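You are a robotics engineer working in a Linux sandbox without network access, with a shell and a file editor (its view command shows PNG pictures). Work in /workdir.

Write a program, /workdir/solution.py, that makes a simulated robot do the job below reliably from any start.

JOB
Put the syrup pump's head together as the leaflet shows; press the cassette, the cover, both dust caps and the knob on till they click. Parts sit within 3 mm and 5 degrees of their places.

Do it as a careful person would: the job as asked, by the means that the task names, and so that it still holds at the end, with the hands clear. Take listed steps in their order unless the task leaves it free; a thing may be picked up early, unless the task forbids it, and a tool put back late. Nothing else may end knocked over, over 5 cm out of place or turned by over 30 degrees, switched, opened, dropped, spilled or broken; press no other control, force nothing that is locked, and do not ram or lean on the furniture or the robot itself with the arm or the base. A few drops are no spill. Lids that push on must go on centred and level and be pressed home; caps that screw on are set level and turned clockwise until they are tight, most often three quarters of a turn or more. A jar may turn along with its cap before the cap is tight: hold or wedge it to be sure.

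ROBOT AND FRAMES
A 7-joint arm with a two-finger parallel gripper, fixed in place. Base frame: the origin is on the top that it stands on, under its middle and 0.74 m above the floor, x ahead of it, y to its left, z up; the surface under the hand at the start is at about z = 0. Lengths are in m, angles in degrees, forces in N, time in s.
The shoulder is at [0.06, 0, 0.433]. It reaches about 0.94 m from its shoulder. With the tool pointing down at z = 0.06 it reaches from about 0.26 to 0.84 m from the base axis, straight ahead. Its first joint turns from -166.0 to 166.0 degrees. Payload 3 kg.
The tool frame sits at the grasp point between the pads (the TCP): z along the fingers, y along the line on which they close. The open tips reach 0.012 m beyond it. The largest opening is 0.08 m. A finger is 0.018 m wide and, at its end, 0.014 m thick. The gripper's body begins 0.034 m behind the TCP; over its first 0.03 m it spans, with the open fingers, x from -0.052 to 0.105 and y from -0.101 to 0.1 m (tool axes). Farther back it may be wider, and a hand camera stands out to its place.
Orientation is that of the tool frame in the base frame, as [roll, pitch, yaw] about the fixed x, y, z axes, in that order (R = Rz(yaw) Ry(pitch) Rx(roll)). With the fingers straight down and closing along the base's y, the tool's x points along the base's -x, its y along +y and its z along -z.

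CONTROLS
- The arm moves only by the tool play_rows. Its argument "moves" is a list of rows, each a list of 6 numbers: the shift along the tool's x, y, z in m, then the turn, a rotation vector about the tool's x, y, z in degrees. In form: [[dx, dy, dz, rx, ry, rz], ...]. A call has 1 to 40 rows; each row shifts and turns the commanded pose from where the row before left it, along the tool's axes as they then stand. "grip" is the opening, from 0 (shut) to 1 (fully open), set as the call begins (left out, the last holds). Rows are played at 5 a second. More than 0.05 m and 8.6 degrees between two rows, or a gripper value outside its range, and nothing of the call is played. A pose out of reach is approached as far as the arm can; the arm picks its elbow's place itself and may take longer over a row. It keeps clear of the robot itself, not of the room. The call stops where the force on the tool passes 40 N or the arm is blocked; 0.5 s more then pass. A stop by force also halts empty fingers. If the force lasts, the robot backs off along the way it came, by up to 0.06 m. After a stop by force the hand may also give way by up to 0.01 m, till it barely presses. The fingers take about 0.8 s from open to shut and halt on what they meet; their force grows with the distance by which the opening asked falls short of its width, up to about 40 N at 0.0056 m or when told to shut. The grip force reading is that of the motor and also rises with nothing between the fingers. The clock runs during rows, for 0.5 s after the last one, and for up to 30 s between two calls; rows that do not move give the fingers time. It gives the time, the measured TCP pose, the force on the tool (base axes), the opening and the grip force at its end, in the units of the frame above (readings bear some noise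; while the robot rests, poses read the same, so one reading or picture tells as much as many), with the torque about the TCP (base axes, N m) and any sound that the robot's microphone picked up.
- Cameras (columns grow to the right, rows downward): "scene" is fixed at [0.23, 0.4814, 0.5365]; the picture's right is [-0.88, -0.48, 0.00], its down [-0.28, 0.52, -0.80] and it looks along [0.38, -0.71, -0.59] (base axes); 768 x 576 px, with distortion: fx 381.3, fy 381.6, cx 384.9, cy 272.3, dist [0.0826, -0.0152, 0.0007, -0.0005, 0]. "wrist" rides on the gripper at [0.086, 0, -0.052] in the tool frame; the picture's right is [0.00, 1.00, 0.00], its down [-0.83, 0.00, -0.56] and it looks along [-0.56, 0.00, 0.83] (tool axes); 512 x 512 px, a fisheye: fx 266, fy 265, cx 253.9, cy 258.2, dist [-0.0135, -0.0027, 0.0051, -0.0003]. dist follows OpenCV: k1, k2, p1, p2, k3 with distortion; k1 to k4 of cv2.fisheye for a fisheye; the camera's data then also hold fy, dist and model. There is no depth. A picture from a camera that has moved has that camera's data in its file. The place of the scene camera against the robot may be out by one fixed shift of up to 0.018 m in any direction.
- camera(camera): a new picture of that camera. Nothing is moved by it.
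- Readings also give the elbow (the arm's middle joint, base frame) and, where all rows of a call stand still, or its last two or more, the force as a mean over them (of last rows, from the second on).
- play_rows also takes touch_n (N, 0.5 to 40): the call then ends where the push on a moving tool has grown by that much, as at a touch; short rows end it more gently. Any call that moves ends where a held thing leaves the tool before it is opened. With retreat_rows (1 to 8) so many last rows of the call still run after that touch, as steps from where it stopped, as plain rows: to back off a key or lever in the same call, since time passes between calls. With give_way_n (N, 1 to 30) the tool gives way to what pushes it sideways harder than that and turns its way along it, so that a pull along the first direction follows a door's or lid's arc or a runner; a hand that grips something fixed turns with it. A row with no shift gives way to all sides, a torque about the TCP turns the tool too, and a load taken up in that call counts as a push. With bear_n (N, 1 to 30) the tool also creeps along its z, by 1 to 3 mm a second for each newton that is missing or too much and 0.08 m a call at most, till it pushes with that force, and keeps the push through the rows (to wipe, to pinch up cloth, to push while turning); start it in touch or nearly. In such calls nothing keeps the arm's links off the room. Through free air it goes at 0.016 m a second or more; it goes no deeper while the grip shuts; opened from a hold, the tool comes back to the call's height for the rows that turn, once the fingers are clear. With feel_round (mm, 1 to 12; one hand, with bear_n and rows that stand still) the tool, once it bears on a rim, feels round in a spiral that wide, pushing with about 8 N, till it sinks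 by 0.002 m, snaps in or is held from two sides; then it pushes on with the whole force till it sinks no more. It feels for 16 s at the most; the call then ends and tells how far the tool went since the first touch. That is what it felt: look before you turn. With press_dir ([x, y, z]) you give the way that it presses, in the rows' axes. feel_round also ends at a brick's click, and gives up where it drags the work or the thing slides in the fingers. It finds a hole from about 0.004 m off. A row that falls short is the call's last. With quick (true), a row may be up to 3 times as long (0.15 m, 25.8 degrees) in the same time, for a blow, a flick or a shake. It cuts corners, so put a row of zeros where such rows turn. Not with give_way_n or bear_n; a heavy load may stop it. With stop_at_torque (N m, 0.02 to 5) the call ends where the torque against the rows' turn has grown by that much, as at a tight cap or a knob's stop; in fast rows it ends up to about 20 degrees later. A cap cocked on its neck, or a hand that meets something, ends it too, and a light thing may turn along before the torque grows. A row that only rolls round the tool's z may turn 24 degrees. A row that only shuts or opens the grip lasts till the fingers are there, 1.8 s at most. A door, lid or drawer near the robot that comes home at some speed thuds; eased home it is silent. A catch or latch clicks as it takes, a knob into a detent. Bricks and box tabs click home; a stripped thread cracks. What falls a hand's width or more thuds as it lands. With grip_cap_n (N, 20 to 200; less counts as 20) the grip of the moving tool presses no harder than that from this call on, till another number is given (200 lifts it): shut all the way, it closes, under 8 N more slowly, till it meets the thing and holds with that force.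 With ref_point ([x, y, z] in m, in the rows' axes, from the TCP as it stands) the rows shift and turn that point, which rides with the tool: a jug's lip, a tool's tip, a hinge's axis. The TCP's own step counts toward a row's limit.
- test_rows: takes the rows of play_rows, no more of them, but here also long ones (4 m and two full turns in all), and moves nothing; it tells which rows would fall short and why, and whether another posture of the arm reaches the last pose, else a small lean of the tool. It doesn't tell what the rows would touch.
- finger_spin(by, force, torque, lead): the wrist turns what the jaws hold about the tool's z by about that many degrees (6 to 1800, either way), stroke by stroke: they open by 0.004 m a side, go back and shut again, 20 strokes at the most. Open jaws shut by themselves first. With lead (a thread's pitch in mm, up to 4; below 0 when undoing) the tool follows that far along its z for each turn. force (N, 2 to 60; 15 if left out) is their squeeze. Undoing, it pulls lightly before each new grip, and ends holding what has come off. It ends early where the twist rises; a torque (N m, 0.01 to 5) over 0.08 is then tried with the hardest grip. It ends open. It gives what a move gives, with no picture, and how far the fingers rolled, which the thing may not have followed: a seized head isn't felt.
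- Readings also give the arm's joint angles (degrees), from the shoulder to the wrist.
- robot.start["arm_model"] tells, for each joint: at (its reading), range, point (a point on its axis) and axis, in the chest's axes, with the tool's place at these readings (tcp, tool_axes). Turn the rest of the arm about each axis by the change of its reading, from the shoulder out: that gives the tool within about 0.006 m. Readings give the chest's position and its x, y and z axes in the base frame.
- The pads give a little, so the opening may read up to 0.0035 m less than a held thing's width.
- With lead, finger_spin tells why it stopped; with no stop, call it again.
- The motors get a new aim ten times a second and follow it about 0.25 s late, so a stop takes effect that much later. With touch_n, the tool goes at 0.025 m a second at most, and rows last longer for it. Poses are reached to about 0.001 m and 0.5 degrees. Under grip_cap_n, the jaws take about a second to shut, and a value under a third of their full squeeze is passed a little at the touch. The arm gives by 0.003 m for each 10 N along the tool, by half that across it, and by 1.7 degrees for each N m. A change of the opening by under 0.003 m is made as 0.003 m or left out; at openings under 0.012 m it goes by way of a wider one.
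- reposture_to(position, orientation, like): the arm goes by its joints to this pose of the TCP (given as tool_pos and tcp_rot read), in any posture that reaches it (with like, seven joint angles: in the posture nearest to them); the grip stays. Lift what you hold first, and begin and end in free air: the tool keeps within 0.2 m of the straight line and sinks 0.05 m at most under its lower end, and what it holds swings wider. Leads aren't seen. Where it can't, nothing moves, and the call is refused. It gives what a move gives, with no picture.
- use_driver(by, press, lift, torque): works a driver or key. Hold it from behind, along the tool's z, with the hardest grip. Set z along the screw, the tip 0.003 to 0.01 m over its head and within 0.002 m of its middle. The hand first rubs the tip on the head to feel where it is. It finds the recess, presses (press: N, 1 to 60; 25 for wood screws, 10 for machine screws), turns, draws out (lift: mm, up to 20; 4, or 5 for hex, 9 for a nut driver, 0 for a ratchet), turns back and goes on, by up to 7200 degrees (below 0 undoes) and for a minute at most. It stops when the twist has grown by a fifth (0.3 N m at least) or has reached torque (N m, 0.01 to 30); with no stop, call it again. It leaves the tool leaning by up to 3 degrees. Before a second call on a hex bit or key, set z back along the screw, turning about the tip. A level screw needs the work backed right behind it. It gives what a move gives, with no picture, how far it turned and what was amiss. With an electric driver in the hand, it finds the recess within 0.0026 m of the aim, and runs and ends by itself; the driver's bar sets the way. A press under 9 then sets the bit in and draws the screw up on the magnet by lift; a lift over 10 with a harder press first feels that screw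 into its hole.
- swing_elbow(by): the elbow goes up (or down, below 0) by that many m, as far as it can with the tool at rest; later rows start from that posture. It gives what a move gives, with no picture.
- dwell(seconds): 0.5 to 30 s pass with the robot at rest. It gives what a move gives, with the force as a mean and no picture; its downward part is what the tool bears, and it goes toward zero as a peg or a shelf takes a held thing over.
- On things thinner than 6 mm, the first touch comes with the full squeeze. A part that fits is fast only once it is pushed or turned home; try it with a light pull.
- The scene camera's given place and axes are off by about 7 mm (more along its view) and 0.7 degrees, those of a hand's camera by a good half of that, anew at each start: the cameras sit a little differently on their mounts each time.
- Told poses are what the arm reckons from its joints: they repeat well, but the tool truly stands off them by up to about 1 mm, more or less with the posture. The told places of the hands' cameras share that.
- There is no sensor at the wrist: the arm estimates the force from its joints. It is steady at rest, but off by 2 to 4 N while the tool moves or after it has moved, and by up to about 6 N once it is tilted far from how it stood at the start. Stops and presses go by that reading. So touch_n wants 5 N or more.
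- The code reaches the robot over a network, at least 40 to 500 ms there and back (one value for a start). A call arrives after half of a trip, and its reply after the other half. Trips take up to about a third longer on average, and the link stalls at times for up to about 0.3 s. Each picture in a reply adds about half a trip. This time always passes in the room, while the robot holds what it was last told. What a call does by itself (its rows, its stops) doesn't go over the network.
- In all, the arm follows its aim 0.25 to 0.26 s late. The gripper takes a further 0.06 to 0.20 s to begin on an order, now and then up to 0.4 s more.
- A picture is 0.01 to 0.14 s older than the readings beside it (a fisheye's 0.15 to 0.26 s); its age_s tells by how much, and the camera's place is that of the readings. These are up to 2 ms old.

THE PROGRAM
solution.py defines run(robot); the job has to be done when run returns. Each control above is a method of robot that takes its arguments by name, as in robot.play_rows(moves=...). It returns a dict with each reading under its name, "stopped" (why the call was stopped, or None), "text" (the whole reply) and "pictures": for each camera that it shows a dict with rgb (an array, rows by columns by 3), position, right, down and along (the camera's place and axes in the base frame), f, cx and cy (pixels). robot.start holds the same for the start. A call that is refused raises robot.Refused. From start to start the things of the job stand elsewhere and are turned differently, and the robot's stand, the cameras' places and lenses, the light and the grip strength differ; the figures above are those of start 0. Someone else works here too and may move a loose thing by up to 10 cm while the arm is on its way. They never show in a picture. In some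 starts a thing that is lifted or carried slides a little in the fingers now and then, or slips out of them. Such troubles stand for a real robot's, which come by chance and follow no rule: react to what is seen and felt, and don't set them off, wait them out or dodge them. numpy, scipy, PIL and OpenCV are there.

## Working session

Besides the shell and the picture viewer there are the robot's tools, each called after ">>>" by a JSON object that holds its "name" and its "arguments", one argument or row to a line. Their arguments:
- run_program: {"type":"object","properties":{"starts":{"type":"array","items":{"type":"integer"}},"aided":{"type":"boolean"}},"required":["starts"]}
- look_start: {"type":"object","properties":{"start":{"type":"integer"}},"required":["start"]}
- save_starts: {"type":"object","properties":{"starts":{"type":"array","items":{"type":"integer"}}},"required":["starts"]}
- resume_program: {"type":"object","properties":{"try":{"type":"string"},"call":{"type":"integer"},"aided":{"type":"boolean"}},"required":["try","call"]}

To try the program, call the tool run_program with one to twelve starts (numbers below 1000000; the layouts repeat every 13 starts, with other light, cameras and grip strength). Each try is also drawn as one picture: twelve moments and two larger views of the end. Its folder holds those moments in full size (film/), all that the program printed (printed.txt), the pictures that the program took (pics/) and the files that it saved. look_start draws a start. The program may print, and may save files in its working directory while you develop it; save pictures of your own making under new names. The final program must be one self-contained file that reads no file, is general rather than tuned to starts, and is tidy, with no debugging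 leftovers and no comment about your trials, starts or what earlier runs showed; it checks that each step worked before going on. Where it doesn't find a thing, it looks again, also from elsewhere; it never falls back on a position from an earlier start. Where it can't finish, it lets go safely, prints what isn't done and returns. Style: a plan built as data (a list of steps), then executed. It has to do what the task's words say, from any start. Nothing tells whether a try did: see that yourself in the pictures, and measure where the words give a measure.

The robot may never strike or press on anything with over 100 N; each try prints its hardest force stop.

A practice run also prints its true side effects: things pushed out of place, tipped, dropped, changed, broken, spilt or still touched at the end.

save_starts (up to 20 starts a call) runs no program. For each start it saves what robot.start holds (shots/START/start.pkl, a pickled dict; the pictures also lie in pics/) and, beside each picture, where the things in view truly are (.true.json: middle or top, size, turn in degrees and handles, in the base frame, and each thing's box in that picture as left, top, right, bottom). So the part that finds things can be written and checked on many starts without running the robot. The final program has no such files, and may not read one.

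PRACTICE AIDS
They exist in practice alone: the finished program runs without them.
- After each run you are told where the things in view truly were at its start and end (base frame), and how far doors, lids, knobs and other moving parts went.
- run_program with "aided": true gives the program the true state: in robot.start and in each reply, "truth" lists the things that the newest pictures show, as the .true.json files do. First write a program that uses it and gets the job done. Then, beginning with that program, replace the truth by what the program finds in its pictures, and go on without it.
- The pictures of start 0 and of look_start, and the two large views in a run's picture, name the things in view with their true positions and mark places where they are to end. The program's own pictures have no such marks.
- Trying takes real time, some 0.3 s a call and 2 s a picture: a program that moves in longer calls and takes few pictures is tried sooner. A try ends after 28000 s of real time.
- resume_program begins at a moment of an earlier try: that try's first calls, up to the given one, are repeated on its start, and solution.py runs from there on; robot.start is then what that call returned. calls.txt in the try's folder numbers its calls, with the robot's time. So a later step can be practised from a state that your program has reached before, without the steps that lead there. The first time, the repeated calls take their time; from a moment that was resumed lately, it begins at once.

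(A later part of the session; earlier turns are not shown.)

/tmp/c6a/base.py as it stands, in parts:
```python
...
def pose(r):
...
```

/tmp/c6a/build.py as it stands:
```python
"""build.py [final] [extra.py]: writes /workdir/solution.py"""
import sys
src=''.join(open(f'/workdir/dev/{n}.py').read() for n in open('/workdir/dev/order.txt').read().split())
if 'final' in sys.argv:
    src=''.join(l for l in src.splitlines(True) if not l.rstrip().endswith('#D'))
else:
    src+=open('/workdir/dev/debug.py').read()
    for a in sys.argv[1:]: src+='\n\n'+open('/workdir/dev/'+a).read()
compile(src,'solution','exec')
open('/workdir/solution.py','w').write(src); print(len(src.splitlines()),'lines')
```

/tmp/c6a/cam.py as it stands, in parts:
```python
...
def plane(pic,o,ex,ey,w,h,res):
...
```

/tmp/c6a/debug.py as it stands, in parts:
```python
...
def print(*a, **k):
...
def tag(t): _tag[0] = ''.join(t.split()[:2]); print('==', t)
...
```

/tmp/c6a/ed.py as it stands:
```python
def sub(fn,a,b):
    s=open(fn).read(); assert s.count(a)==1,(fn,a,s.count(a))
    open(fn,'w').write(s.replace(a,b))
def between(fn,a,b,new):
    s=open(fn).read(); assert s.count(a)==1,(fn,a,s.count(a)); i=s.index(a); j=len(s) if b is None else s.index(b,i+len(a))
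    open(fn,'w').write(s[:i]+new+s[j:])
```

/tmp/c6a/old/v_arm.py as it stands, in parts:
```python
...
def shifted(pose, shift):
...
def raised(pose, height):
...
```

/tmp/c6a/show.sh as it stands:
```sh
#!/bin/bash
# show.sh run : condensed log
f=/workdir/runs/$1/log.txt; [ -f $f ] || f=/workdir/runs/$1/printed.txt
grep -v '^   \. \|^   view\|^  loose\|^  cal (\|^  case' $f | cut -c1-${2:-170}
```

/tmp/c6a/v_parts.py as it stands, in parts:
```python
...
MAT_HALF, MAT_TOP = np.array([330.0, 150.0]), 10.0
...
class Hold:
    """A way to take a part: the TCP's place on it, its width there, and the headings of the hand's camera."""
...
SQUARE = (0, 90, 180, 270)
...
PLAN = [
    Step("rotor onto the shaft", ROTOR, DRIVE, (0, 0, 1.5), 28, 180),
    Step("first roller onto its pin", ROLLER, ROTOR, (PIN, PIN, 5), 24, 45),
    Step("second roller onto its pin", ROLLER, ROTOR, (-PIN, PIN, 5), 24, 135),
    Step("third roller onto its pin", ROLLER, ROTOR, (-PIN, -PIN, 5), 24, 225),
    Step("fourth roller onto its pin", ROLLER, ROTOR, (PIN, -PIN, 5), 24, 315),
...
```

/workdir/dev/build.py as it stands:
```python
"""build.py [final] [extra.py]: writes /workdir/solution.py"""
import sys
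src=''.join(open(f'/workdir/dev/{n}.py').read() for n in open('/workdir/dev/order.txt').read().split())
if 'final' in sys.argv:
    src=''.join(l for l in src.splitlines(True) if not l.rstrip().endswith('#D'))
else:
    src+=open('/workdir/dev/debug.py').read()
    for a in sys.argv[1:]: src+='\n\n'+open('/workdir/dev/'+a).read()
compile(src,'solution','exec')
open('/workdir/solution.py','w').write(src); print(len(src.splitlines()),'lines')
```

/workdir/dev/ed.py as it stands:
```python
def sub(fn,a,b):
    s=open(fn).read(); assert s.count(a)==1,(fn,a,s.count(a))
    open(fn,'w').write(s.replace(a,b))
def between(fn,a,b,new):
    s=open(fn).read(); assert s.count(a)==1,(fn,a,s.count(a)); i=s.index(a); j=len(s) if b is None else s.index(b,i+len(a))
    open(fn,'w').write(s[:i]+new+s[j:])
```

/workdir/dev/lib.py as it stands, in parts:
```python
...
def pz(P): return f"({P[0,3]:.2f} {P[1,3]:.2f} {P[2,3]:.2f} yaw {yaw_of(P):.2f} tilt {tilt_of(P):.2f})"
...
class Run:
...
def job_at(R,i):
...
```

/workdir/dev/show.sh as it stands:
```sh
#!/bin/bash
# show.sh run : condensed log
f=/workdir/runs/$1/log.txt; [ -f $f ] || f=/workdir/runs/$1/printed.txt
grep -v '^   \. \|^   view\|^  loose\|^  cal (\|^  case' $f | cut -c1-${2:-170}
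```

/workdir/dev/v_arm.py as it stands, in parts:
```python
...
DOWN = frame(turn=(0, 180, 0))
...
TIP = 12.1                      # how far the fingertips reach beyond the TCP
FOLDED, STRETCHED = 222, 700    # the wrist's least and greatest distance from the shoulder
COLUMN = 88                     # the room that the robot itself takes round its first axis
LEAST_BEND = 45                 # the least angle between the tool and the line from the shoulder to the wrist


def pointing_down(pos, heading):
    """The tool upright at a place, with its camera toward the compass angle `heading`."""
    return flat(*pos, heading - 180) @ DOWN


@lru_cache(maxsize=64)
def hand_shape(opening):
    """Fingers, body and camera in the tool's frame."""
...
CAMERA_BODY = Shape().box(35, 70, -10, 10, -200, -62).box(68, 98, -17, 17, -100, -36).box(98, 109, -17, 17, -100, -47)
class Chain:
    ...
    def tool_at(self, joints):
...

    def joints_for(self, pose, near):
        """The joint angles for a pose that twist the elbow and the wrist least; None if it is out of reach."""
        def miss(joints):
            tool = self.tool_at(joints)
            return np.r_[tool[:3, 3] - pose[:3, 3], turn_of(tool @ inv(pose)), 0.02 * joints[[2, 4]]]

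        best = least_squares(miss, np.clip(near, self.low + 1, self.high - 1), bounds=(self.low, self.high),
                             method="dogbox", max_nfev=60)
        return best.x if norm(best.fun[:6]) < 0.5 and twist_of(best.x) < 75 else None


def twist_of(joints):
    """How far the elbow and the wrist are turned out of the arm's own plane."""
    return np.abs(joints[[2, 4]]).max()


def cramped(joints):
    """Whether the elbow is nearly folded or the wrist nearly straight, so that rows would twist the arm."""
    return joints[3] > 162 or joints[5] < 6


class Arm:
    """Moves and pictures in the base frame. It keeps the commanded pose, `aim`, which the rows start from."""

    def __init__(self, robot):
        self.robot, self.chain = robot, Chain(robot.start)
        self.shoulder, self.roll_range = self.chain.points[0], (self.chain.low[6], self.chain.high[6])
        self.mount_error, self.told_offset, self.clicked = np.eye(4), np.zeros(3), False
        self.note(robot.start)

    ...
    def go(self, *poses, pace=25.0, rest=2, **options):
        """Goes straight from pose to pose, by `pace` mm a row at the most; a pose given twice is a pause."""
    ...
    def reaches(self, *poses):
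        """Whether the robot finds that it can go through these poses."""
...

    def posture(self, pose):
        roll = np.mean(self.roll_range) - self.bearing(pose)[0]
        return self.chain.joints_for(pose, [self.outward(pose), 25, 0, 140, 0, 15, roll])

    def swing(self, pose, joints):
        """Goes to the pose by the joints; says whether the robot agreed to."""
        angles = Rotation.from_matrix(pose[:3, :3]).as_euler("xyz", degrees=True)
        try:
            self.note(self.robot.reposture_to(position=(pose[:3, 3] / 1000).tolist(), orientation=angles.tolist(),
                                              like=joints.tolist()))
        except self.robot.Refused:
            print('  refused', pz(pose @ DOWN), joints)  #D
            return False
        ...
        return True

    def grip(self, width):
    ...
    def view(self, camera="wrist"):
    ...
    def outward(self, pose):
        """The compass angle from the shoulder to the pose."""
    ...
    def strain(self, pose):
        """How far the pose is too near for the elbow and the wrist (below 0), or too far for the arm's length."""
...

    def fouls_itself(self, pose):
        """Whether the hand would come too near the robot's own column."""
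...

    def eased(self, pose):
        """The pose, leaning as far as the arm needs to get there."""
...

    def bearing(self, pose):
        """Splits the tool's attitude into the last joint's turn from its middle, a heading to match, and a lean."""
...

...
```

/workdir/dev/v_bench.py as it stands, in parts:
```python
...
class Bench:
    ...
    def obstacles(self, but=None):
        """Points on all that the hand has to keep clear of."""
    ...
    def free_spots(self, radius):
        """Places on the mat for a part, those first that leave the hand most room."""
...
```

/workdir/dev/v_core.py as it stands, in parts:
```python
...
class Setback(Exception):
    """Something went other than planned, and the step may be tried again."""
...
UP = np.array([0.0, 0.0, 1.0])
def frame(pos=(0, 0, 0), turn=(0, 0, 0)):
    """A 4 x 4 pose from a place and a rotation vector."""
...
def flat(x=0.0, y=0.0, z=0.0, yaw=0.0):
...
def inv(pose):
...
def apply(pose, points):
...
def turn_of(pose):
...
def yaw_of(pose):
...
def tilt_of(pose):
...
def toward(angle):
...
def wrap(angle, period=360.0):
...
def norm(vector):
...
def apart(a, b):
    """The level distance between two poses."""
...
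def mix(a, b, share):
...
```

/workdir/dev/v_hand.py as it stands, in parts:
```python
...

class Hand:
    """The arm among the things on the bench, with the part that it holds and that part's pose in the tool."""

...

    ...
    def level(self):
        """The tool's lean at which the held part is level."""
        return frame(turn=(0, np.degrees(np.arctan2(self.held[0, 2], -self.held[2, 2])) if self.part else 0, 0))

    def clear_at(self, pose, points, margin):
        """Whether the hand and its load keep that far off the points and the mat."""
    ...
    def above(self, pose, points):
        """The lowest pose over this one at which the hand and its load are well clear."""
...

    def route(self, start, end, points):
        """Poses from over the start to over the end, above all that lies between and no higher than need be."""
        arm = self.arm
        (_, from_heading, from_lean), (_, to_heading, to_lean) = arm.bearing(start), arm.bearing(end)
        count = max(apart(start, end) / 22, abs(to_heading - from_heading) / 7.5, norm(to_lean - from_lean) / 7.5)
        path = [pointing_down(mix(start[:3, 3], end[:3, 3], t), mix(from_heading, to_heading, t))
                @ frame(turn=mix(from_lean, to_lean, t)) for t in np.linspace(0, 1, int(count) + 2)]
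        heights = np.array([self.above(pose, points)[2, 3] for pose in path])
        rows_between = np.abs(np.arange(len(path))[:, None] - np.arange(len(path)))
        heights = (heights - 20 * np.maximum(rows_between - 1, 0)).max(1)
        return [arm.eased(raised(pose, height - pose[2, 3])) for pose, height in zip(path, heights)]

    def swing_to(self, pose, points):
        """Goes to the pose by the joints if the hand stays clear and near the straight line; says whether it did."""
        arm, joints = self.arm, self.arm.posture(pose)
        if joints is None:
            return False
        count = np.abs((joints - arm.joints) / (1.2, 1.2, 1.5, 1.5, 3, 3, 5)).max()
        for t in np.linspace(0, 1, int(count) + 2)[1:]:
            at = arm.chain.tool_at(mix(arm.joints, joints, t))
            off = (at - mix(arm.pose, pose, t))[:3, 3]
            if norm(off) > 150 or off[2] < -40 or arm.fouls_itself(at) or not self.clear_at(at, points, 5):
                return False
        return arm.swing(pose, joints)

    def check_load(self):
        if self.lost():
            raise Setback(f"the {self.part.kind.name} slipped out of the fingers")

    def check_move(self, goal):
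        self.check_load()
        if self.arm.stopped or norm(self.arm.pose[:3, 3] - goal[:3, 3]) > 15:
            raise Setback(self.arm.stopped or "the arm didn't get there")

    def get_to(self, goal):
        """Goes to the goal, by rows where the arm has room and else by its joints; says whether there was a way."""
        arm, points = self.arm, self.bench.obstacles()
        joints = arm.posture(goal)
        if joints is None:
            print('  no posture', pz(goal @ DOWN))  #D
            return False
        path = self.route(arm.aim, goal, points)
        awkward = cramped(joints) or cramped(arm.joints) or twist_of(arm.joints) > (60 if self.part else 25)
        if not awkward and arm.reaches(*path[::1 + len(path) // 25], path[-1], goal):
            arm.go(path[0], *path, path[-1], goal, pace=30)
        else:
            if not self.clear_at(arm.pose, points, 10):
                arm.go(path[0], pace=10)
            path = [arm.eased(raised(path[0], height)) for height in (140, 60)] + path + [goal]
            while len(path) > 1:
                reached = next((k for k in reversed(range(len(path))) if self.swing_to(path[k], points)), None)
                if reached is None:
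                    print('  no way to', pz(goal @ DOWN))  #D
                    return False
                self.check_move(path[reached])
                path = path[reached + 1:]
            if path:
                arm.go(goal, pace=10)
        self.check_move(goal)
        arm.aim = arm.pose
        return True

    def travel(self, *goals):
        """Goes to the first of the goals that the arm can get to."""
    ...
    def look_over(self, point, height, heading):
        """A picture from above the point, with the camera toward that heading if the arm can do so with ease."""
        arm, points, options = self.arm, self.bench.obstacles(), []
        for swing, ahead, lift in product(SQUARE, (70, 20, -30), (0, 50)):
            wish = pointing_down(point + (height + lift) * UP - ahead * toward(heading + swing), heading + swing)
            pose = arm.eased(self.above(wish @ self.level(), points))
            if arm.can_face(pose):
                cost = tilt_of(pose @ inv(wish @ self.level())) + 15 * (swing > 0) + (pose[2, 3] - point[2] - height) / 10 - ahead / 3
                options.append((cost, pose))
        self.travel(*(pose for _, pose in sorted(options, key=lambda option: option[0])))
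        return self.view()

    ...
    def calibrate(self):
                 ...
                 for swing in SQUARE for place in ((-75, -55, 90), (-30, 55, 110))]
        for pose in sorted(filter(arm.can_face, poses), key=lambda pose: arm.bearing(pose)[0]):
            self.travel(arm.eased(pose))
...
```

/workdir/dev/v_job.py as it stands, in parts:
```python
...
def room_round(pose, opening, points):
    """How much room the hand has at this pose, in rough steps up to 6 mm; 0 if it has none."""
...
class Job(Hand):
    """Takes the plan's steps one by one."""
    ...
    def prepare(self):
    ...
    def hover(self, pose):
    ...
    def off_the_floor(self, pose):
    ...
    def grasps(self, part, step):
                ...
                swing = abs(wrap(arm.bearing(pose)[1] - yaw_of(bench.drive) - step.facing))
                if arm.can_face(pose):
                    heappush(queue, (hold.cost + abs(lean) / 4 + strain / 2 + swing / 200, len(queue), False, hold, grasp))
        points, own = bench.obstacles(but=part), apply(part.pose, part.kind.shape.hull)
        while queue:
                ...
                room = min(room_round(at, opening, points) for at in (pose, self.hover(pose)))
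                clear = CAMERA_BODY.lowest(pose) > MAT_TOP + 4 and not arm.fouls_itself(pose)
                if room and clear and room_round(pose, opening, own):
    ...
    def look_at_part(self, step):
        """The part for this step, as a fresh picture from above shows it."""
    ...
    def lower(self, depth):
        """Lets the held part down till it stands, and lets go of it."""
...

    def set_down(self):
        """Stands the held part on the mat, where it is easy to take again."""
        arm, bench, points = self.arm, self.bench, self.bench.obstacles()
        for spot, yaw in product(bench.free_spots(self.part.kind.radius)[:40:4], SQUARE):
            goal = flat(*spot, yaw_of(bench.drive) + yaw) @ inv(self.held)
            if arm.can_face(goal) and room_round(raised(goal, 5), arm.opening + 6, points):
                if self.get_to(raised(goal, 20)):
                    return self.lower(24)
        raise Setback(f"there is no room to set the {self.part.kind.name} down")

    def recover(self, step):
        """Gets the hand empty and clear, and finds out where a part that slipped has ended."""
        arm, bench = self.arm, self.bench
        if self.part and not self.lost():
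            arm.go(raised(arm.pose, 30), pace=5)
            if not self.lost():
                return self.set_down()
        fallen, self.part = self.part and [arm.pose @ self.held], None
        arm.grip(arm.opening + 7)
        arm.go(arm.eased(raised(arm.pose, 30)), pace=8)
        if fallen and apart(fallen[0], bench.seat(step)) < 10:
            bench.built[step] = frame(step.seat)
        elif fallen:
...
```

```bash
cd /workdir/dev; mkdir -p old/c7a; cp v_*.py old/c7a/; cat > t.py <<'EOF'
from ed import *
between('v_arm.py','    def joints_for(self, pose, near):','def twist_of','''    def joints_for(self, pose, near):
        """The joint angles for a pose that twist the elbow and the wrist much as `near` does; None if out of reach."""
        def miss(joints):
            tool = self.tool_at(joints)
            return np.r_[tool[:3, 3] - pose[:3, 3], turn_of(tool @ inv(pose)), 0.02 * (joints - near)[[2, 4]]]

        best = least_squares(miss, np.clip(near, self.low + 1, self.high - 1), bounds=(self.low, self.high),
                             method="dogbox", max_nfev=60)
        return best.x if norm(best.fun[:6]) < 0.5 else None


''')
between('v_arm.py','def cramped(joints):','class Arm:','''def at_ease(pose, joints):
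    """Whether the tool is upright and the arm so far from folded or twisted that rows will keep it in its plane."""
    return tilt_of(pose @ DOWN) < 3 and joints[3] < 163 and joints[5] > 5 and twist_of(joints) < 25


''')
between('v_arm.py','    def posture(self, pose):','    def swing(','''    def posture(self, pose):
        """The least twisted joint angles for a pose; None if there are no good ones."""
        roll = np.mean(self.roll_range) + self.outward(pose) + 180 - np.mean(self.roll_range) - self.heading(pose)
        joints = self.chain.joints_for(pose, np.array([self.outward(pose), 25, 0, 140, 0, 15, self.roll(pose)]))
        return joints if joints is not None and twist_of(joints) < 70 else None

''')
sub('v_arm.py',"        roll = np.mean(self.roll_range) + self.outward(pose) + 180 - np.mean(self.roll_range) - self.heading(pose)\n","")
between('v_arm.py','    def fouls_itself(self, pose):','    def eased(','''    def column_gap(self, pose):
        """How far the hand is from the robot's first axis."""
        points = np.vstack([hand_shape(0).hull, CAMERA_BODY.hull])
        points = apply(pose, points[points[:, 2] > -60]) - self.shoulder
        return np.linalg.norm(points[:, :2], axis=1).min()

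    def side_lean(self, pose):
        """How far the tool leans out of the arm's plane."""
        return abs(np.degrees(np.arcsin(pose[:3, 2] @ toward(self.outward(pose) + 90))))

''')
between('v_arm.py','    def bearing(self, pose):',None,'''    def roll(self, pose):
        """The last joint's angle at this pose, with the arm in its plane."""
        middle = np.mean(self.roll_range)
        return middle + wrap(self.outward(pose) + 180 - heading_of(pose) - middle)

    def can_face(self, pose):
        return self.roll_range[0] + 8 < self.roll(pose) < self.roll_range[1] - 8
''')
sub('v_arm.py','''@lru_cache(maxsize=64)''','''def heading_of(pose):
    """The compass angle toward which the tool's camera stands."""
    return yaw_of(pose @ DOWN) + 180


@lru_cache(maxsize=64)''')
sub('v_arm.py',"COLUMN = 88                     # the room that the robot itself takes round its first axis\n","COLUMN, PORCH = 88, 330         # the hand's least distance from the first axis, and one at which it turns freely\n")

between('v_hand.py','    def route(self, start, end, points):','    def check_load(self):','''    def route(self, start, end, points):
        """Upright poses from over the start to over the end, above all that lies between and no higher than need be."""
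        arm = self.arm
        turn = arm.roll(start) - arm.roll(end) + arm.outward(end) - arm.outward(start)
        path = [pointing_down(mix(start[:3, 3], end[:3, 3], t), heading_of(start) + t * turn)
                for t in np.linspace(0, 1, int(max(apart(start, end) / 22, abs(turn) / 7.5)) + 2)]
        heights = np.array([self.above(pose, points)[2, 3] for pose in path])
        rows_between = np.abs(np.arange(len(path))[:, None] - np.arange(len(path)))
        heights = (heights - 20 * np.maximum(rows_between - 1, 0)).max(1)
        return [arm.eased(raised(pose, height - pose[2, 3])) for pose, height in zip(path, heights)]

    def stations(self, pose, near, points):
        """Yields poses with their joint angles over this one, and over a place at which the hand turns freely."""
        arm = self.arm
        for out in {0, max(0, PORCH - apart(pose, frame(arm.shoulder)))}:
            lowest = self.above(shifted(pose, out * toward(arm.outward(pose))), points)
            for station in (arm.eased(raised(lowest, lift)) for lift in (0, 40, 90, 170)):
                joints = arm.chain.joints_for(station, near)
                if joints is not None and arm.column_gap(station) > min(COLUMN + 35, arm.column_gap(pose) - 3):
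                    yield station, joints

    def sweeps_clear(self, start, end, points):
        """Whether the hand stays clear and near the straight line as the joints turn from one station to another."""
        arm = self.arm
        gap = min(COLUMN + 35, arm.column_gap(start[0]), arm.column_gap(end[0])) - 3
        count = np.abs((end[1] - start[1]) / (1.2, 1.2, 1.5, 1.5, 3, 3, 5)).max()
        for t in np.linspace(0, 1, int(count) + 2)[1:]:
            at = arm.chain.tool_at(mix(start[1], end[1], t))
            off = (at - mix(start[0], end[0], t))[:3, 3]
            if norm(off) > 150 or off[2] < -40 or arm.column_gap(at) < gap or not self.clear_at(at, points, 5):
                return False
        return True

    def swings(self, goal, joints, points):
        """The shortest way by the joints to over the goal, as a list of stations; None if there is none."""
        arm = self.arm
        ends = list(self.stations(goal, joints, points))
        nodes = [(arm.pose, arm.joints), *ends, *self.stations(arm.pose, arm.joints, points)]
        queue, done = [(0, 0, [0])], set()
        while queue and ends:
            _, length, way = heappop(queue)
            if way[-1] in done or way[1:] and not self.sweeps_clear(nodes[way[-2]], nodes[way[-1]], points):
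                continue
            if way[-1] == 1:
                return [nodes[k] for k in way[1:]]
            done.add(way[-1])
            for k, (_, angles) in enumerate(nodes):
                longer = length + 5 + norm((angles - nodes[way[-1]][1])[:6])
                heappush(queue, (longer + norm((angles - joints)[:6]), longer, way + [k]))
        return None

''')
between('v_hand.py','    def get_to(self, goal):','    def travel(','''    def get_to(self, goal):
        """Goes to the goal, by rows where the arm is at ease and else by its joints; says whether there was a way."""
        arm, points = self.arm, self.bench.obstacles()
        joints = arm.posture(goal)
        if joints is None or arm.column_gap(goal) < COLUMN:
            print('  no posture', pz(goal @ DOWN))  #D
            return False
        path = self.route(arm.aim, goal, points) if at_ease(goal, joints) and at_ease(arm.aim, arm.joints) else []
        if path and arm.reaches(*path[::1 + len(path) // 25], path[-1], goal):
            arm.go(path[0], *path, path[-1], goal, pace=30)
        else:
            if not self.clear_at(arm.pose, points, 10):
                self.go(arm.eased(self.above(arm.aim, points)))
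            way = self.swings(goal, joints, points)
            print('  way', way and len(way), 'to', pz(goal @ DOWN))  #D
            if way is None:
                return False
            for station, angles in way:
                if not arm.swing(station, angles):
                    return False
                self.check_move(station)
            if norm(way[-1][0] - goal) > 0.01:
                arm.go(goal, pace=10)
        self.check_move(goal)
        arm.aim = arm.pose
        return True

''')
sub('v_hand.py',"                self.go(arm.eased(self.above(arm.aim, points)))\n","                arm.go(arm.eased(self.above(arm.aim, points)), pace=10)\n                self.check_load()\n")
import re
for f in ('v_hand.py','v_job.py'):
    s=open(f).read()
    s=re.sub(r'(?:self\.)?arm\.bearing\(((?:[^()]|\([^()]*\))*)\)\[1\]',r'heading_of(\1)',s)
    s=s.replace("key=lambda pose: arm.bearing(pose)[0]","key=arm.roll")
    s=s.replace("not arm.fouls_itself(pose)","arm.column_gap(pose) > COLUMN")
    open(f,'w').write(s)
sub('v_job.py',"key=lambda at: abs(heading_of(at) - heading_of(arm.aim)))","key=lambda at: abs(arm.roll(at) - arm.joints[6]))")
sub('v_job.py',"""                options.append((abs(wrap(heading_of(goal) - yaw_of(base) - step.facing)), seat, goal))
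""","""                swing = abs(wrap(heading_of(goal) - yaw_of(base) - step.facing))
                options.append((swing + 7 * arm.side_lean(goal) + 7 * abs(arm.strain(goal)), seat, goal))
""")
sub('v_job.py',"""                if arm.can_face(pose):
                    heappush(queue, (hold.cost + abs(lean) / 4 + strain / 2 + swing / 200, len(queue), False, hold, grasp))
""","""                cost = hold.cost + abs(lean) / 4 + arm.side_lean(pose) / 5 + strain / 2 + swing / 200
                if arm.can_face(pose):
                    heappush(queue, (cost, len(queue), False, hold, grasp))
""")
EOF
python3 t.py; grep -n "bearing\|fouls\|cramped" v_*.py
cat > t.py <<'EOF'
from lib import *
import time
R=Run('/workdir/runs/022_start112')
names=sorted((i,os.path.basename(f)) for i,f in R.f.items())
# plan between successive views
for i in range(10,len(R)-1):
    try: j=job_at(R,i)
    except Exception as e: print(i,e); continue
    if j.bench.drive is None or not R[i].fisheye: continue
    goal=R[i+1].tool; q=j.arm.posture(goal); pts=j.bench.obstacles()
    if q is None: print(i,'no posture',pz(goal@DOWN)); continue
    if at_ease(goal,q) and at_ease(j.arm.aim,j.arm.joints): continue
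    if not j.clear_at(j.arm.pose,pts,10):
        j.arm.pose=j.arm.eased(j.above(j.arm.pose,pts)); j.arm.joints=j.arm.chain.joints_for(j.arm.pose,j.arm.joints)
        if j.arm.joints is None: print(i,'no lift'); continue
    t=time.time(); w=j.swings(goal,q,pts)
    if w is None or len(w)>2 or time.time()-t>2: print(names[i][1],round(time.time()-t,1),j.arm.joints.round(),'->',q.round(),w and [p[:3,3].round().tolist() for p,_ in w])
EOF
time python3 t.py
```

```text
v014_rotoronto.pkl 0.4 [ -10.   45.    2.  113.   -5.   22. -182.] -> [ -12.   12.    0.  169.   -0.   -1. -190.] [[644.0, -74.0, 107.0], [383.0, -66.0, 172.0], [366.0, -63.0, 132.0]]
v047_fourthroller.pkl 0.7 [ -83.   47.   62.  145.  -58.   43. -106.] -> [  7.  41.  -0. 122.  -0.  17.  53.] None
v080_coveronto.pkl 0.7 [ -6.  26.   0. 172.   2.  -2.  -6.] -> [ -16.   29.    3.  171.   -0.    9. -177.] [[388.0, -37.0, 201.0], [199.0, -25.0, 96.0], [199.0, -25.0, 56.0]]
v084_coveronto.pkl 1.1 [  14.   28.   -9.  173.   -1.    9. -187.] -> [ 56.  35. -59. 148.  -5.  14.  97.] None
v089_coveronto.pkl 0.7 [ 63.  36. -58. 149.  -0.  16. 100.] -> [-19.  16.  -0. 145.  -0.  19.  72.] None
real	0m22.452s
user	0m21.832s
sys	0m0.534s
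```

```bash
cd /workdir/dev; cat > t.py <<'EOF'
from lib import *
import time
R=Run('/workdir/runs/022_start112')
for i in (47,84,89):
    j=job_at(R,i); goal=R[i+1].tool; q=j.arm.posture(goal); pts=j.bench.obstacles()
    if not j.clear_at(j.arm.pose,pts,10):
        j.arm.pose=j.arm.eased(j.above(j.arm.pose,pts)); j.arm.joints=j.arm.chain.joints_for(j.arm.pose,j.arm.joints)
    A=list(j.stations(j.arm.pose,j.arm.joints,pts)); B=list(j.stations(goal,q,pts))
    print(i,len(A),len(B))
    for a,b in ((A[0],B[0]),(A[-1],B[-1])):
        print(a[0][:3,3],a[1].round(),b[0][:3,3],b[1].round())
        print([ (j.arm.chain.tool_at(mix(a[1],b[1],t))-mix(a[0],b[0],t))[:3,3].round().tolist() for t in (0.25,0.5,0.75)])
EOF
time python3 t.py
```

```text
47 4 4
[441.  -32.3 133.4] [ -83.   47.   62.  145.  -58.   43. -106.] [602.4  62.2  65.3] [  7.  41.  -0. 122.  -0.  17.  53.]
[[-31.0, 18.0, -31.0], [-47.0, 12.0, -50.0], [-36.0, -1.0, -45.0]]
[441.  -32.3 303.4] [-105.   71.   99.  144.  -57.   82.  -98.] [602.4  62.2 235.3] [  7.  17.  -0. 128.  -0.  35.  53.]
[[-77.0, 78.0, -99.0], [-125.0, 61.0, -157.0], [-87.0, 11.0, -135.0]]
84 8 4
[199.4  -9.8  62.4] [  14.   28.   -9.  173.   -1.    9. -187.] [ 490.7 -126.4  170.1] [ 56.  35. -59. 148.  -5.  14.  97.]
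[[-9.0, -6.0, -28.0], [-11.0, -12.0, -40.0], [-6.0, -12.0, -31.0]]
[389.19 -23.14 312.4 ] [   8.   -9.   -8.  146.   -8.   73. -189.] [ 490.7 -126.4  340.1] [  97.   37. -103.  148.   10.   38.   76.]
[[-28.0, 26.0, -79.0], [-49.0, 16.0, -124.0], [-37.0, -8.0, -103.0]]
89 4 4
[491.1 -80.4 165.4] [ 63.  35. -58. 148.  -0.  16. 100.] [ 490.5 -151.5  168.7] [-19.  16.  -0. 145.  -0.  19.  72.]
[[-23.0, 2.0, -37.0], [-28.0, 12.0, -47.0], [-17.0, 14.0, -33.0]]
[491.1 -80.4 335.4] [ 103.   39. -102.  148.   13.   41.   79.] [ 490.5 -151.5  338.7] [-19.  -8.  -0. 143.  -0.  45.  72.]
[[-44.0, -13.0, -111.0], [-53.0, 17.0, -143.0], [-23.0, 28.0, -95.0]]
real	0m0.872s
user	0m0.:00s
sys	0m0.043s
```

```bash
cd /workdir/dev; cat > t.py <<'EOF'
from ed import *
between('v_hand.py','    def sweeps_clear(self, start, end, points):','    def check_load(self):','''    def sweep(self, start, end, points):
        """The stations on the way by the joints from one to another, with more put in where the hand would sag or
        stray; none if it doesn't stay clear."""
        arm, chain = self.arm, self.arm.chain
        angles = mix(start[1], end[1], 0.5)
        sag = (mix(start[0], end[0], 0.5) - chain.tool_at(angles))[:3, 3]
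        if (sag[2] > 20 or norm(sag) > 120) and norm(end[1] - start[1]) > 20:
            middle = raised(chain.tool_at(angles), sag[2])
            angles = chain.joints_for(middle, angles)
            first = angles is not None and self.sweep(start, (middle, angles), points)
            second = first and self.sweep((middle, angles), end, points)
            return first + second if second else []
        gap = min(COLUMN + 35, arm.column_gap(start[0]), arm.column_gap(end[0])) - 3
        count = np.abs((end[1] - start[1]) / (1.2, 1.2, 1.5, 1.5, 3, 3, 5)).max()
        poses = (chain.tool_at(mix(start[1], end[1], t)) for t in np.linspace(0, 1, int(count) + 2)[1:])
        return [end] if all(arm.column_gap(at) > gap and self.clear_at(at, points, 5) for at in poses) else []

    def swings(self, goal, joints, points):
        """The shortest way by the joints to over the goal, as a list of stations; empty if there is none."""
        arm = self.arm
        ends = list(self.stations(goal, joints, points))
        nodes = [(arm.pose, arm.joints), *ends, *self.stations(arm.pose, arm.joints, points)]
        queue, ways = [(0, 0, 0, k) for k in range(1, len(nodes))], {0: []}
        while queue and ends and 1 not in ways:
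            _, length, before, k = heappop(queue)
            leg = k not in ways and self.sweep(nodes[before], nodes[k], points)
            if leg:
                ways[k], length = ways[before] + leg, length + 5 + norm((nodes[k][1] - nodes[before][1])[:6])
                for after, (_, angles) in enumerate(nodes):
                    rest = norm((angles - nodes[k][1])[:6]) + norm((angles - joints)[:6])
                    heappush(queue, (length + rest, length, k, after))
        return ways.get(1, []) if ends else []

''')
sub('v_hand.py',"""        queue, ways = [(0, 0, 0, k) for k in range(1, len(nodes))], {0: []}
        while queue and ends and 1 not in ways:
            _, length, before, k = heappop(queue)
            leg = k not in ways and self.sweep(nodes[before], nodes[k], points)
            if leg:
                ways[k], length = ways[before] + leg, length + 5 + norm((nodes[k][1] - nodes[before][1])[:6])
                for after, (_, angles) in enumerate(nodes):
                    rest = norm((angles - nodes[k][1])[:6]) + norm((angles - joints)[:6])
                    heappush(queue, (length + rest, length, k, after))
        return ways.get(1, []) if ends else []
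""","""        queue, ways = [(0, 0, 0, 0)], {0: []}
        while queue and ends:
            _, length, before, k = heappop(queue)
            leg = [] if k in ways else self.sweep(nodes[before], nodes[k], points)
            if leg and k == 1:
                return ways[before] + leg
            if leg or not length:
                ways[k] = ways[before] + leg
                for after, (_, angles) in enumerate(nodes):
                    longer = length + 5 + norm((angles - nodes[k][1])[:6])
                    heappush(queue, (longer + norm((angles - joints)[:6]), longer, k, after))
        return []
""")
sub('v_hand.py',"            if way is None:\n","            if not way:\n")
sub('v_hand.py',"way and len(way)","len(way)")
EOF
python3 t.py
cat > t.py <<'EOF'
from lib import *
import time
for run in ('022_start112','018_start106','018_start107','018_start110','018_start104'):
  R=Run('/workdir/runs/'+run)
  for i in range(10,len(R)-1):
    j=job_at(R,i)
    if j.bench.drive is None or not R[i].fisheye: continue
    goal=R[i+1].tool; q=j.arm.posture(goal); pts=j.bench.obstacles()
    if q is None: print(i,'no posture',pz(goal@DOWN)); continue
    if at_ease(goal,q) and at_ease(j.arm.aim,j.arm.joints): continue
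    if not j.clear_at(j.arm.pose,pts,10):
        j.arm.pose=j.arm.eased(j.above(j.arm.pose,pts)); j.arm.joints=j.arm.chain.joints_for(j.arm.pose,j.arm.joints)
        if j.arm.joints is None: print(i,'no lift'); continue
    t=time.time(); w=j.swings(goal,q,pts)
    if not w or len(w)>3 or time.time()-t>2: print(run,i,round(time.time()-t,1),j.arm.joints.round(),'->',q.round(),[int(p[2,3]) for p,_ in w])
EOF
time python3 t.py
```

```text
022_start112 47 0.4 [ -83.   47.   62.  145.  -58.   43. -106.] -> [  7.  41.  -0. 122.  -0.  17.  53.] [133, 119, 105, 65]
022_start112 84 0.5 [  14.   28.   -9.  173.   -1.    9. -187.] -> [ 56.  35. -59. 148.  -5.  14.  97.] [102, 156, 210, 170]
022_start112 89 0.3 [ 63.  36. -58. 149.  -0.  16. 100.] -> [-19.  16.  -0. 145.  -0.  19.  72.] [176, 187, 208, 168]
018_start106 19 0.4 [ 32.  33. -47. 144.  63.  27.  18.] -> [ -16.   21.    0.  144.    0.   15. -197.] [172, 177, 183, 143]
018_start106 81 1.2 [ -6.  29.   4. 173.   8. -13.  19.] -> [ -26.   31.   13.  173.   -3.    1. -161.] [124, 182, 97, 57]
018_start106 83 0.9 [ -21.   34.   22.  170.   40.   -0. -191.] -> [ 40.  30. -52. 146.  -7.  10.  88.] [90, 130, 170, 210, 170]
018_start106 89 0.3 [ -29.   33.   16.  116.  164.  -33. -184.] -> [-18.  13.   0. 151.   0.  15. -19.] []
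018_start106 93 0.3 [ -29.   33.   16.  116.  164.  -33. -183.] -> [-18.  12.   1. 151.   1.  16. -19.] []
018_start106 94 0.3 [ -30.   32.   17.  117.  164.  -33. -184.] -> [-17.  13.  -0. 151.  -1.  15. -18.] []
018_start106 97 0.3 [ -30.   33.   17.  116.  164.  -33. -183.] -> [-18.  13.   0. 151.   0.  15. -19.] []
10 no posture (260.20 -79.70 158.30 yaw -90.56 tilt 21.59)
018_start107 15 0.7 [ -37.   52.   26.  110.  -48.   28. -156.] -> [ -14.   12.    0.  170.   -0.   -2. -193.] [218, 195, 172, 132]
018_start107 69 0.9 [-26.  30.  -1. 163. -78.   6.  53.] -> [ -7.  20.  -2. 137.  -3.  39.  -6.] [99, 175, 251, 161]
018_start107 80 0.7 [  31.   31.   -0.  171.   13.    3. -192.] -> [ 49.  29. -56. 150.  -6.  11.  93.] [90, 150, 210, 170]
018_start104 15 0.7 [ -39.   53.   28.  111.  -50.   29. -153.] -> [ -13.   12.    0.  171.   -0.   -2. -191.] [219, 195, 172, 132]
real	1m6.921s
user	1m6.500s
sys	0m0.488s
```

```bash
cd /workdir/dev; python3 build.py
```

```text
1622 lines
```

>>> {"name": "run_program", "arguments": {
  "starts": [106],
  "aided": true
}}

```text
start 106: the program ran to its end; ended at 710 s after 437 calls; force stops 0; side effects: none; picture: runs/023_start106/film.png
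truly, at the start (base frame, m): pump drive middle [0.477, -0.115, 0.063], turned -179.0 degrees; pump rotor middle [0.651, -0.113, 0.027], turned -179.0 degrees; pump roller middle [0.745, -0.001, 0.019], turned 91.0 degrees; pump roller middle [0.69, -0.002, 0.019], turned 91.0 degrees; pump roller middle [0.635, -0.003, 0.019], turned 91.0 degrees; pump roller middle [0.58, -0.004, 0.019], turned 91.0 degrees; star plate middle [0.746, -0.111, 0.021], turned -179.0 degrees; tube cassette middle [0.272, -0.12, 0.035], turned -179.0 degrees; clear pump cover middle [0.21, 0.016, 0.023], turned 91.0 degrees; red dust cap middle [0.3, 0.018, 0.019], turned 91.0 degrees; yellow dust cap middle [0.355, 0.018, 0.019], turned 91.0 degrees; speed knob middle [0.435, 0.019, 0.019], turned 91.0 degrees; green parts board middle [0.476, -0.055, 0.01], turned -179.0 degrees
truly, at the end (base frame, m): pump drive middle [0.477, -0.115, 0.063], turned -179.0 degrees; pump rotor middle [0.499, -0.127, 0.091], turned -179.0 degrees; pump roller middle [0.485, -0.141, 0.088], turned 91.0 degrees; pump roller middle [0.485, -0.113, 0.088], turned 95.0 degrees; pump roller middle [0.514, -0.112, 0.088], turned 136.0 degrees; star plate middle [0.499, -0.127, 0.099], turned -178.0 degrees; tube cassette middle [0.499, -0.119, 0.097], turned -179.0 degrees; clear pump cover middle [0.499, -0.127, 0.117], turned -104.0 degrees; red dust cap middle [0.529, -0.075, 0.119], turned 151.0 degrees; yellow dust cap middle [0.467, -0.076, 0.12], turned 91.0 degrees; speed knob middle [0.406, -0.08, 0.081], turned 166.0 degrees; green parts board middle [0.476, -0.055, 0.01], turned -179.0 degrees; dosing pump leaflet middle [0.198, -0.336, 0.133], turned 177.0 degrees
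```

```bash
cd /workdir/dev; ./show.sh 023_start106 130 | grep -v "^  base\|^  gap\|^  held\|^  part" | awk '{printf "%s | ", $0} /==/{print ""}' | sed 's/  */ /g; s/\. / /g; s/-0 /0 /g; s/(0.00 0.00 //g; s/\.00//g' | cut -c1-900
```

```text
== finding the parts | 
 drive (500.41 -129.89 70.81 yaw -178.89 tilt 0.24) 1.0 | way 1 to (398.69 -41.84 162.30 yaw 91.11 tilt 0) | swung [ -7 6 0 165 0 8 -98.] | way 1 to (486.18 -170.18 182.30 yaw 1.11 tilt 0) | swung [-22 14 0 145 0 21 -23.] | cal [ 1.9 2.91 -0.32 -0.18 -0.38 0.3 2.32 -3.18 -0.42] [ 0.71 -0.34 0 ] 0.1459342751817717 | way 1 to (276.09 -133.11 160 yaw -89.01 tilt 14) | swung [-32 0 0 172 0 22 57.] | way 1 to (474.86 -59.67 160 yaw -89.01 tilt 0) | swung [ -8 14 0 152 0 14 81.] | == rotor onto the shaft | 
 grasp 28 yaw 0 tilt 0) | way 3 to (650.84 -112.78 62 yaw -179.21 tilt 0) | swung [ -35 40 22 119 -28 32 -174.] | swung [ -11 40 0 113 0 27 -192.] | swung [ -11 46 0 111 0 23 -192.] | way 4 to (498.14 -126.91 144.13 yaw -179.21 tilt 0.20) | swung [ 41 27 -58 147 54 28 25.] | swung [ 16 14 -34 148 19 28 -80.] | swung [ -16 14 0 145 0 21 -197.] | swung [ -16 21 0 144 0 15 -197.] | seated (-0.39 -0.50 0.51 yaw 0.26 tilt 0) [0.81, 0.87] | == first roller onto its pin | 
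 grasp 16 yaw -135 tilt 0) | way 1 to (483.58 -141.26 133.86 yaw 45.58 tilt 0.22) | swung [-18 21 0 146 0 14 -64.] | seated (0.48 -0.06 -0.88 yaw 0 tilt 0) [1.0, 0.84] | == second roller onto its pin | 
 grasp 16 yaw -90 tilt 15) | way 1 to (579.14 1.92 48.98 yaw 90.59 tilt 15) | swung [ 24 44 -20 126 -6 14 -75.] | way 2 to (447.83 -77.78 134.77 yaw 135.84 tilt 14.80) | swung [ 24 40 -20 128 -8 16 -75.] | swung [ 18 22 -22 160 10 -12 -147.] | way 1 to (511.81 -141.45 133.65 yaw 134.10 tilt 14.80) | swung [ 5 26 -19 148 2 -4 -147.] | way 1 to (462.76 -90.99 144.30 yaw 134.30 tilt 0) | swung [ -13 17 0 152 0 11 -147.] | seated (-0.86 -0.21 0.12 yaw 0 tilt 0) [0.88, 0.83] | == third roller onto its pin | 
 grasp 16 yaw 15 tilt 0) | way 2 to (511.70 -111.98 133.04 yaw -118.59 tilt 0.14) | swung [ 12 24 -28 143 27 24 81.] | swung [-14 22 0 142 0 15 105.] | seated (-0.23 0.93 -0.52 yaw -0 tilt 0) [0.8, 0.82] | == fourth roller onto its pin | 
 grasp 16 yaw 135 tilt 0) | seated (-0.61 -0.52 0.39 yaw 0 tilt 0) [0.88, 0.86] | == star plate over the pins | 
 grasp 11.50 yaw 0 tilt 0) | way 2 to (745.90 -111.15 54.34 yaw -179.27 tilt 0) | swung [ -32 54 24 97 -28 43 -174.] | swung [ -9 59 0 85 0 36 -190.] | seated (-0.72 -0.05 1 yaw 1.09 tilt 0) [0.71, 0.77] | == cassette onto the posts | 
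 way 2 to (340.55 -126.86 114.45 yaw 0.72 tilt 0) | swung [ 5 18 -28 154 18 15 7.] | swung [-24 17 0 168 0 -5 -25.] | grasp (0 -50.50 35 yaw -180 tilt 5) | way 1 to (272.59 -76.56 68.64 yaw 0.53 tilt 7.88) | swung [-15 25 -3 172 1 -8 -19.] | way 3 to (513.05 -111.64 162.37 yaw 0.78 tilt 5) | swung [-17 3 -2 172 -4 26 -17.] | swung [-12 13 -1 141 -2 31 -13.] | swung [-12 19 -1 140 -2 26 -13.] | way 1 to (497.36 -76.19 164.95 yaw 0.92 tilt 5) | swung [ -9 16 -1 144 -2 24 -9.] | way 1 to (567.67 -100.72 175.18 yaw 0.82 tilt 0) | swung [-11 22 0 133 0 25 -12.] | seated (0.27 -0.10 0.78 yaw 0.34 tilt 0) [0.92, 0.95] | pressed True 0.02200344152200273 | seated (-0.28 0.19 -0.39 yaw 0.15 tilt 0) [0.88, 0.97] | == cover onto the cassette | 
 way 2 to (279.31 16.99 66.09 yaw 0.68 tilt 9) | swung [ 4 19 0 159 0 11 4.] | swung [ 4 28 0 172 0 -11 4.] | grasp 26 yaw 0 tilt 20) | way 2 to (217.81 16.41 58.36 yaw -179.40 tilt 24.98) | swung [ 3 19 1 159 -1 11 5.] | swung [ 2 27 2 172 0 7 -176.] | way 3 to (565.52 -118.97 170.18 yaw -14.27 tilt 19.80) | swung [ -5 9 0 162 -3 12 -86.] | swung [-11 8 -2 146 -1 6 2.] | swung [-12 23 -1 144 0 -7 1.] | way 1 to (498.09 -126.11 149.93 yaw -14.01 tilt 19.80) | swung [-19 22 2 154 -1 -16 -2.] | way 1 to (565.74 -143.06 168.72 yaw -14 tilt 0) | swung [-16 24 0 132 0 25 -2.] | seated (0.20 -0.07 1.49 yaw 0 tilt 0) [0.87, 0.96] | pressed True 0.5800072476506841 | seated (0.36 -0.60 0.81 yaw 0 tilt 0) [0.88, 0.8] | == red cap onto the red port | 
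 way 3 to (369.42 18.69 61.82 yaw 0.68 tilt 0) | swung [-15 18 -1 133 1 29 -2.] | swung [ 3 21 0 164 0 -5 3.] | swung [ 3 31 0 163 0 -14 3.] | grasp 16 yaw 0 tilt 5) | way 1 to (300.95 17.54 49.77 yaw -179.32 tilt 5) | swung [ 3 34 0 169 0 -18 -177.] | way 2 to (463.65 -162.45 170.02 yaw -118.83 tilt 5.30) | swung [ 3 7 1 164 1 14 -178.] | swung [-13 14 -8 148 -10 19 108.] | way 1 to (528.23 -75.82 152.06 yaw -118.87 tilt 5.30) | swung [ -1 21 -7 140 -7 21 117.] | way 1 to (494.78 -136.91 175.40 yaw -118.71 tilt 0) | swung [-17 15 0 145 0 19 101.] | seated (0.09 0.36 1.11 yaw -0 tilt 0) [0.91, 0.88] | pressed True -0.20067893934270842 | seated (0.11 0.02 -0.45 yaw -0 tilt 0) [0.95, 0.83] | == yellow cap onto the yellow port | 
 way 2 to (404.32 -30.76 96.86 yaw -44.29 tilt 0) | swung [ -5 13 0 163 0 3 39.] | swung [ -5 23 0 161 0 -4 39.] | grasp 16 yaw 135 tilt 0) | way 2 to (354.16 18.38 49.89 yaw -44.29 tilt 0) | swung [ 4 24 0 163 0 -7 48.] | swung [ 4 34 0 164 0 -18 48.] | way 2 to (548.02 -150.74 170 yaw -44.15 tilt 0) | swung [ 5 12 0 166 4 2 45.] | swung [-17 22 0 135 0 24 27.] | seated (-0.15 0.11 1.20 yaw -0 tilt 0) [0.81, 0.88] | == knob onto the spindle | 
 grasp 17 yaw 105 tilt 0) | way 1 to (434.20 19.34 50.99 yaw -74.32 tilt 0) | swung [ 3 34 0 152 0 -6 77.] | way 3 to (512.80 -111.51 157.18 yaw 0.73 tilt 0.10) | swung [ 1 16 1 158 -2 5 79.] | swung [-14 13 0 144 0 24 -15.] | swung [-14 19 0 143 0 18 -15.] | way 2 to (406.09 -79.95 115.42 yaw 0.78 tilt 0.10) | swung [-13 9 0 163 0 8 -14.] | swung [-13 19 0 160 0 1 -14.] | way 1 to (475.38 -78.98 152.95 yaw 0.80 tilt 0) | swung [-11 16 0 151 0 13 -12.] | seated (-0.49 0.61 0.33 yaw -0 tilt 0) [0.8, 0.7] | way 2 to (405.39 -79.96 117.35 yaw 0.79 tilt 0) | swung [-13 9 0 163 0 8 -14.] | swung [-13 18 0 161 0 1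 -14.] | pressed True -0.7522745792043963 | way 1 to (475.38 -78.98 152.95 yaw 0.80 tilt 0) | swung [-11 16 0 151 0 13 -12.] | seated (0.03 0.18 -0.66 yaw -0 tilt 0) [0.71, 0.76] | 
```

```bash
cd /workdir/dev; cat > t.py <<'EOF'
from ed import *
sub('v_arm.py','''    """Whether the tool is upright and the arm so far from folded or twisted that rows will keep it in its plane."""
    return tilt_of(pose @ DOWN) < 3 and joints[3] < 163 and joints[5] > 5 and twist_of(joints) < 25
''','''    """Whether the tool is upright and the joints so far from their ends that rows will keep the arm in its plane."""
    roomy = joints[3] < 163 and joints[5] > 5 and -185 < joints[6] < 95
    return roomy and tilt_of(pose @ DOWN) < 3 and twist_of(joints) < 25
''')
sub('v_arm.py','''def pointing_down(pos, heading):
    """The tool upright at a place, with its camera toward the compass angle `heading`."""
    return flat(*pos, heading - 180) @ DOWN
''','''def pointing_down(pos, heading, lean=0.0):
    """The tool at a place, with its camera toward the compass angle `heading` and tipped up by `lean`."""
    return flat(*pos, heading - 180) @ DOWN @ frame(turn=(0, lean, 0))
''')
sub('v_arm.py',"LEAST_BEND = 45 ","LEANS = (-25, 45)               # how far the tool can lean with its tips on the mat\nLEAST_BEND = 45 ")
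sub('v_hand.py','''        """The tool's lean at which the held part is level."""
        return frame(turn=(0, np.degrees(np.arctan2(self.held[0, 2], -self.held[2, 2])) if self.part else 0, 0))
''','''        """The tool's lean at which the held part is level."""
        return level_lean(self.held) if self.part else 0.0
''')
sub('v_hand.py','''class Hand:
''','''def level_lean(held):
    """The tool's lean at which a part is upright, given its pose in the tool."""
    return np.degrees(np.arctan2(held[0, 2], -held[2, 2]))


def resting(held):
    """The tool's lean at which to set a part down, and the tilt at which it then comes to rest: upright if may be."""
    for tilt in (0, 90, -90, 180):
        lean = wrap(level_lean(held) + tilt)
        if LEANS[0] - 23 < lean < LEANS[1] + 23:
            return np.clip(lean, *LEANS), abs(tilt)


class Hand:
''')
between('v_hand.py','        for swing, ahead, lift in product(SQUARE','        self.travel(*(pose','''        for swing, ahead, lift in product(SQUARE, (70, 20, -30), (0, 50)):
            place = point + (height + lift) * UP - ahead * toward(heading + swing)
            wish = pointing_down(place, heading + swing, self.level())
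            pose = arm.eased(self.above(wish, points))
            if arm.can_face(pose):
                cost = tilt_of(pose @ inv(wish)) + 15 * (swing > 0) + (pose[2, 3] - point[2] - height) / 10 - ahead / 3
                options.append((cost, pose))
''')
between('v_job.py','    def set_down(self):','    def recover(','''    def set_down(self):
        """Puts the held part on the mat, as near to upright as the hand can, where it is easy to take again."""
        arm, bench, kind, points = self.arm, self.bench, self.part.kind, self.bench.obstacles()
        lean, tilt = resting(self.held)

        def awkwardness(pose):
            part = pose @ self.held
            if tilt:
                return -part[:3, 2] @ toward(arm.outward(pose))
            return abs(wrap(yaw_of(part) - yaw_of(bench.drive))) if kind.period else arm.side_lean(pose)

        for spot in bench.free_spots(kind.radius)[:80:4]:
            poses = filter(arm.can_face, (pointing_down(spot, heading, lean) for heading in range(0, 360, 15)))
            for pose in sorted(poses, key=awkwardness)[:6]:
                part = pose @ self.held
                goal = shifted(pose, (*(spot[:2] - part[:2, 3]), MAT_TOP - kind.shape.lowest(part)))
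                if not arm.strain(goal) and room_round(goal, arm.opening + 6, points) > 1:
                    if self.get_to(raised(goal, 15)):
                        return self.lower(15)
        raise Setback(f"there is no room to set the {kind.name} down")

''')
EOF
python3 t.py
cat > x_tum.py <<'EOF'
def knock(job, step, lean, to):
    """practice only: lays a part over"""
    global resting
    arm, bench = job.arm, job.bench
    kind = step.kind
    part, top = job.look_at_part(step)
    centre = apply(part.pose, (0, 0, 10))
    pts = bench.obstacles(but=part)
    hold = Hold((0, 0, 10), kind.holds[0].width)
    arm.grip(hold.width + 10)
    hs = sorted(range(0, 360, 15), key=lambda h: arm.side_lean(pointing_down(centre, h, lean)))
    for h in hs:
        pose = job.off_the_floor(pointing_down(centre, h, lean) @ frame((0, 0, 3 - TIP)))
        if arm.can_face(pose) and not arm.strain(pose) and room_round(pose, hold.width + 10, pts) > 1 and job.get_to(job.hover(pose)):
            break
    job.view()
    arm.go(pose, pace=3, touch_n=8)
    held = inv(arm.pose) @ part.pose
    arm.grip(0); bench.loose.remove(part)
    job.part, job.hold, job.held, job.taken = part, hold, held, held
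    arm.go(raised(arm.aim, 10), pace=4)
    job.view()
    old = resting
    resting = lambda held: (to, 90)
    job.set_down()
    resting = old
    return bench.loose[-1]
EOF
cat > x_a.py <<'EOF'
def run(robot):
    job = Job(robot)
    job.prepare()
    for k in (10, 1, 8, 9):
        tag(PLAN[k].title)
        try:
            part = knock(job, PLAN[k], *((45, -25) if k != 9 else (-25, 45)))
            job.view()
            for h in (0, 90, 180):
                job.look_over(part.pose[:3, 3], 55, job.arm.outward(part.pose) + h)
            job.look_over(part.pose[:3, 3], 130, job.arm.outward(part.pose) - 90)
        except Setback as e:
            print('setback', e)
EOF
python3 build.py x_tum.py x_a.py
```

```text
1693 lines
```

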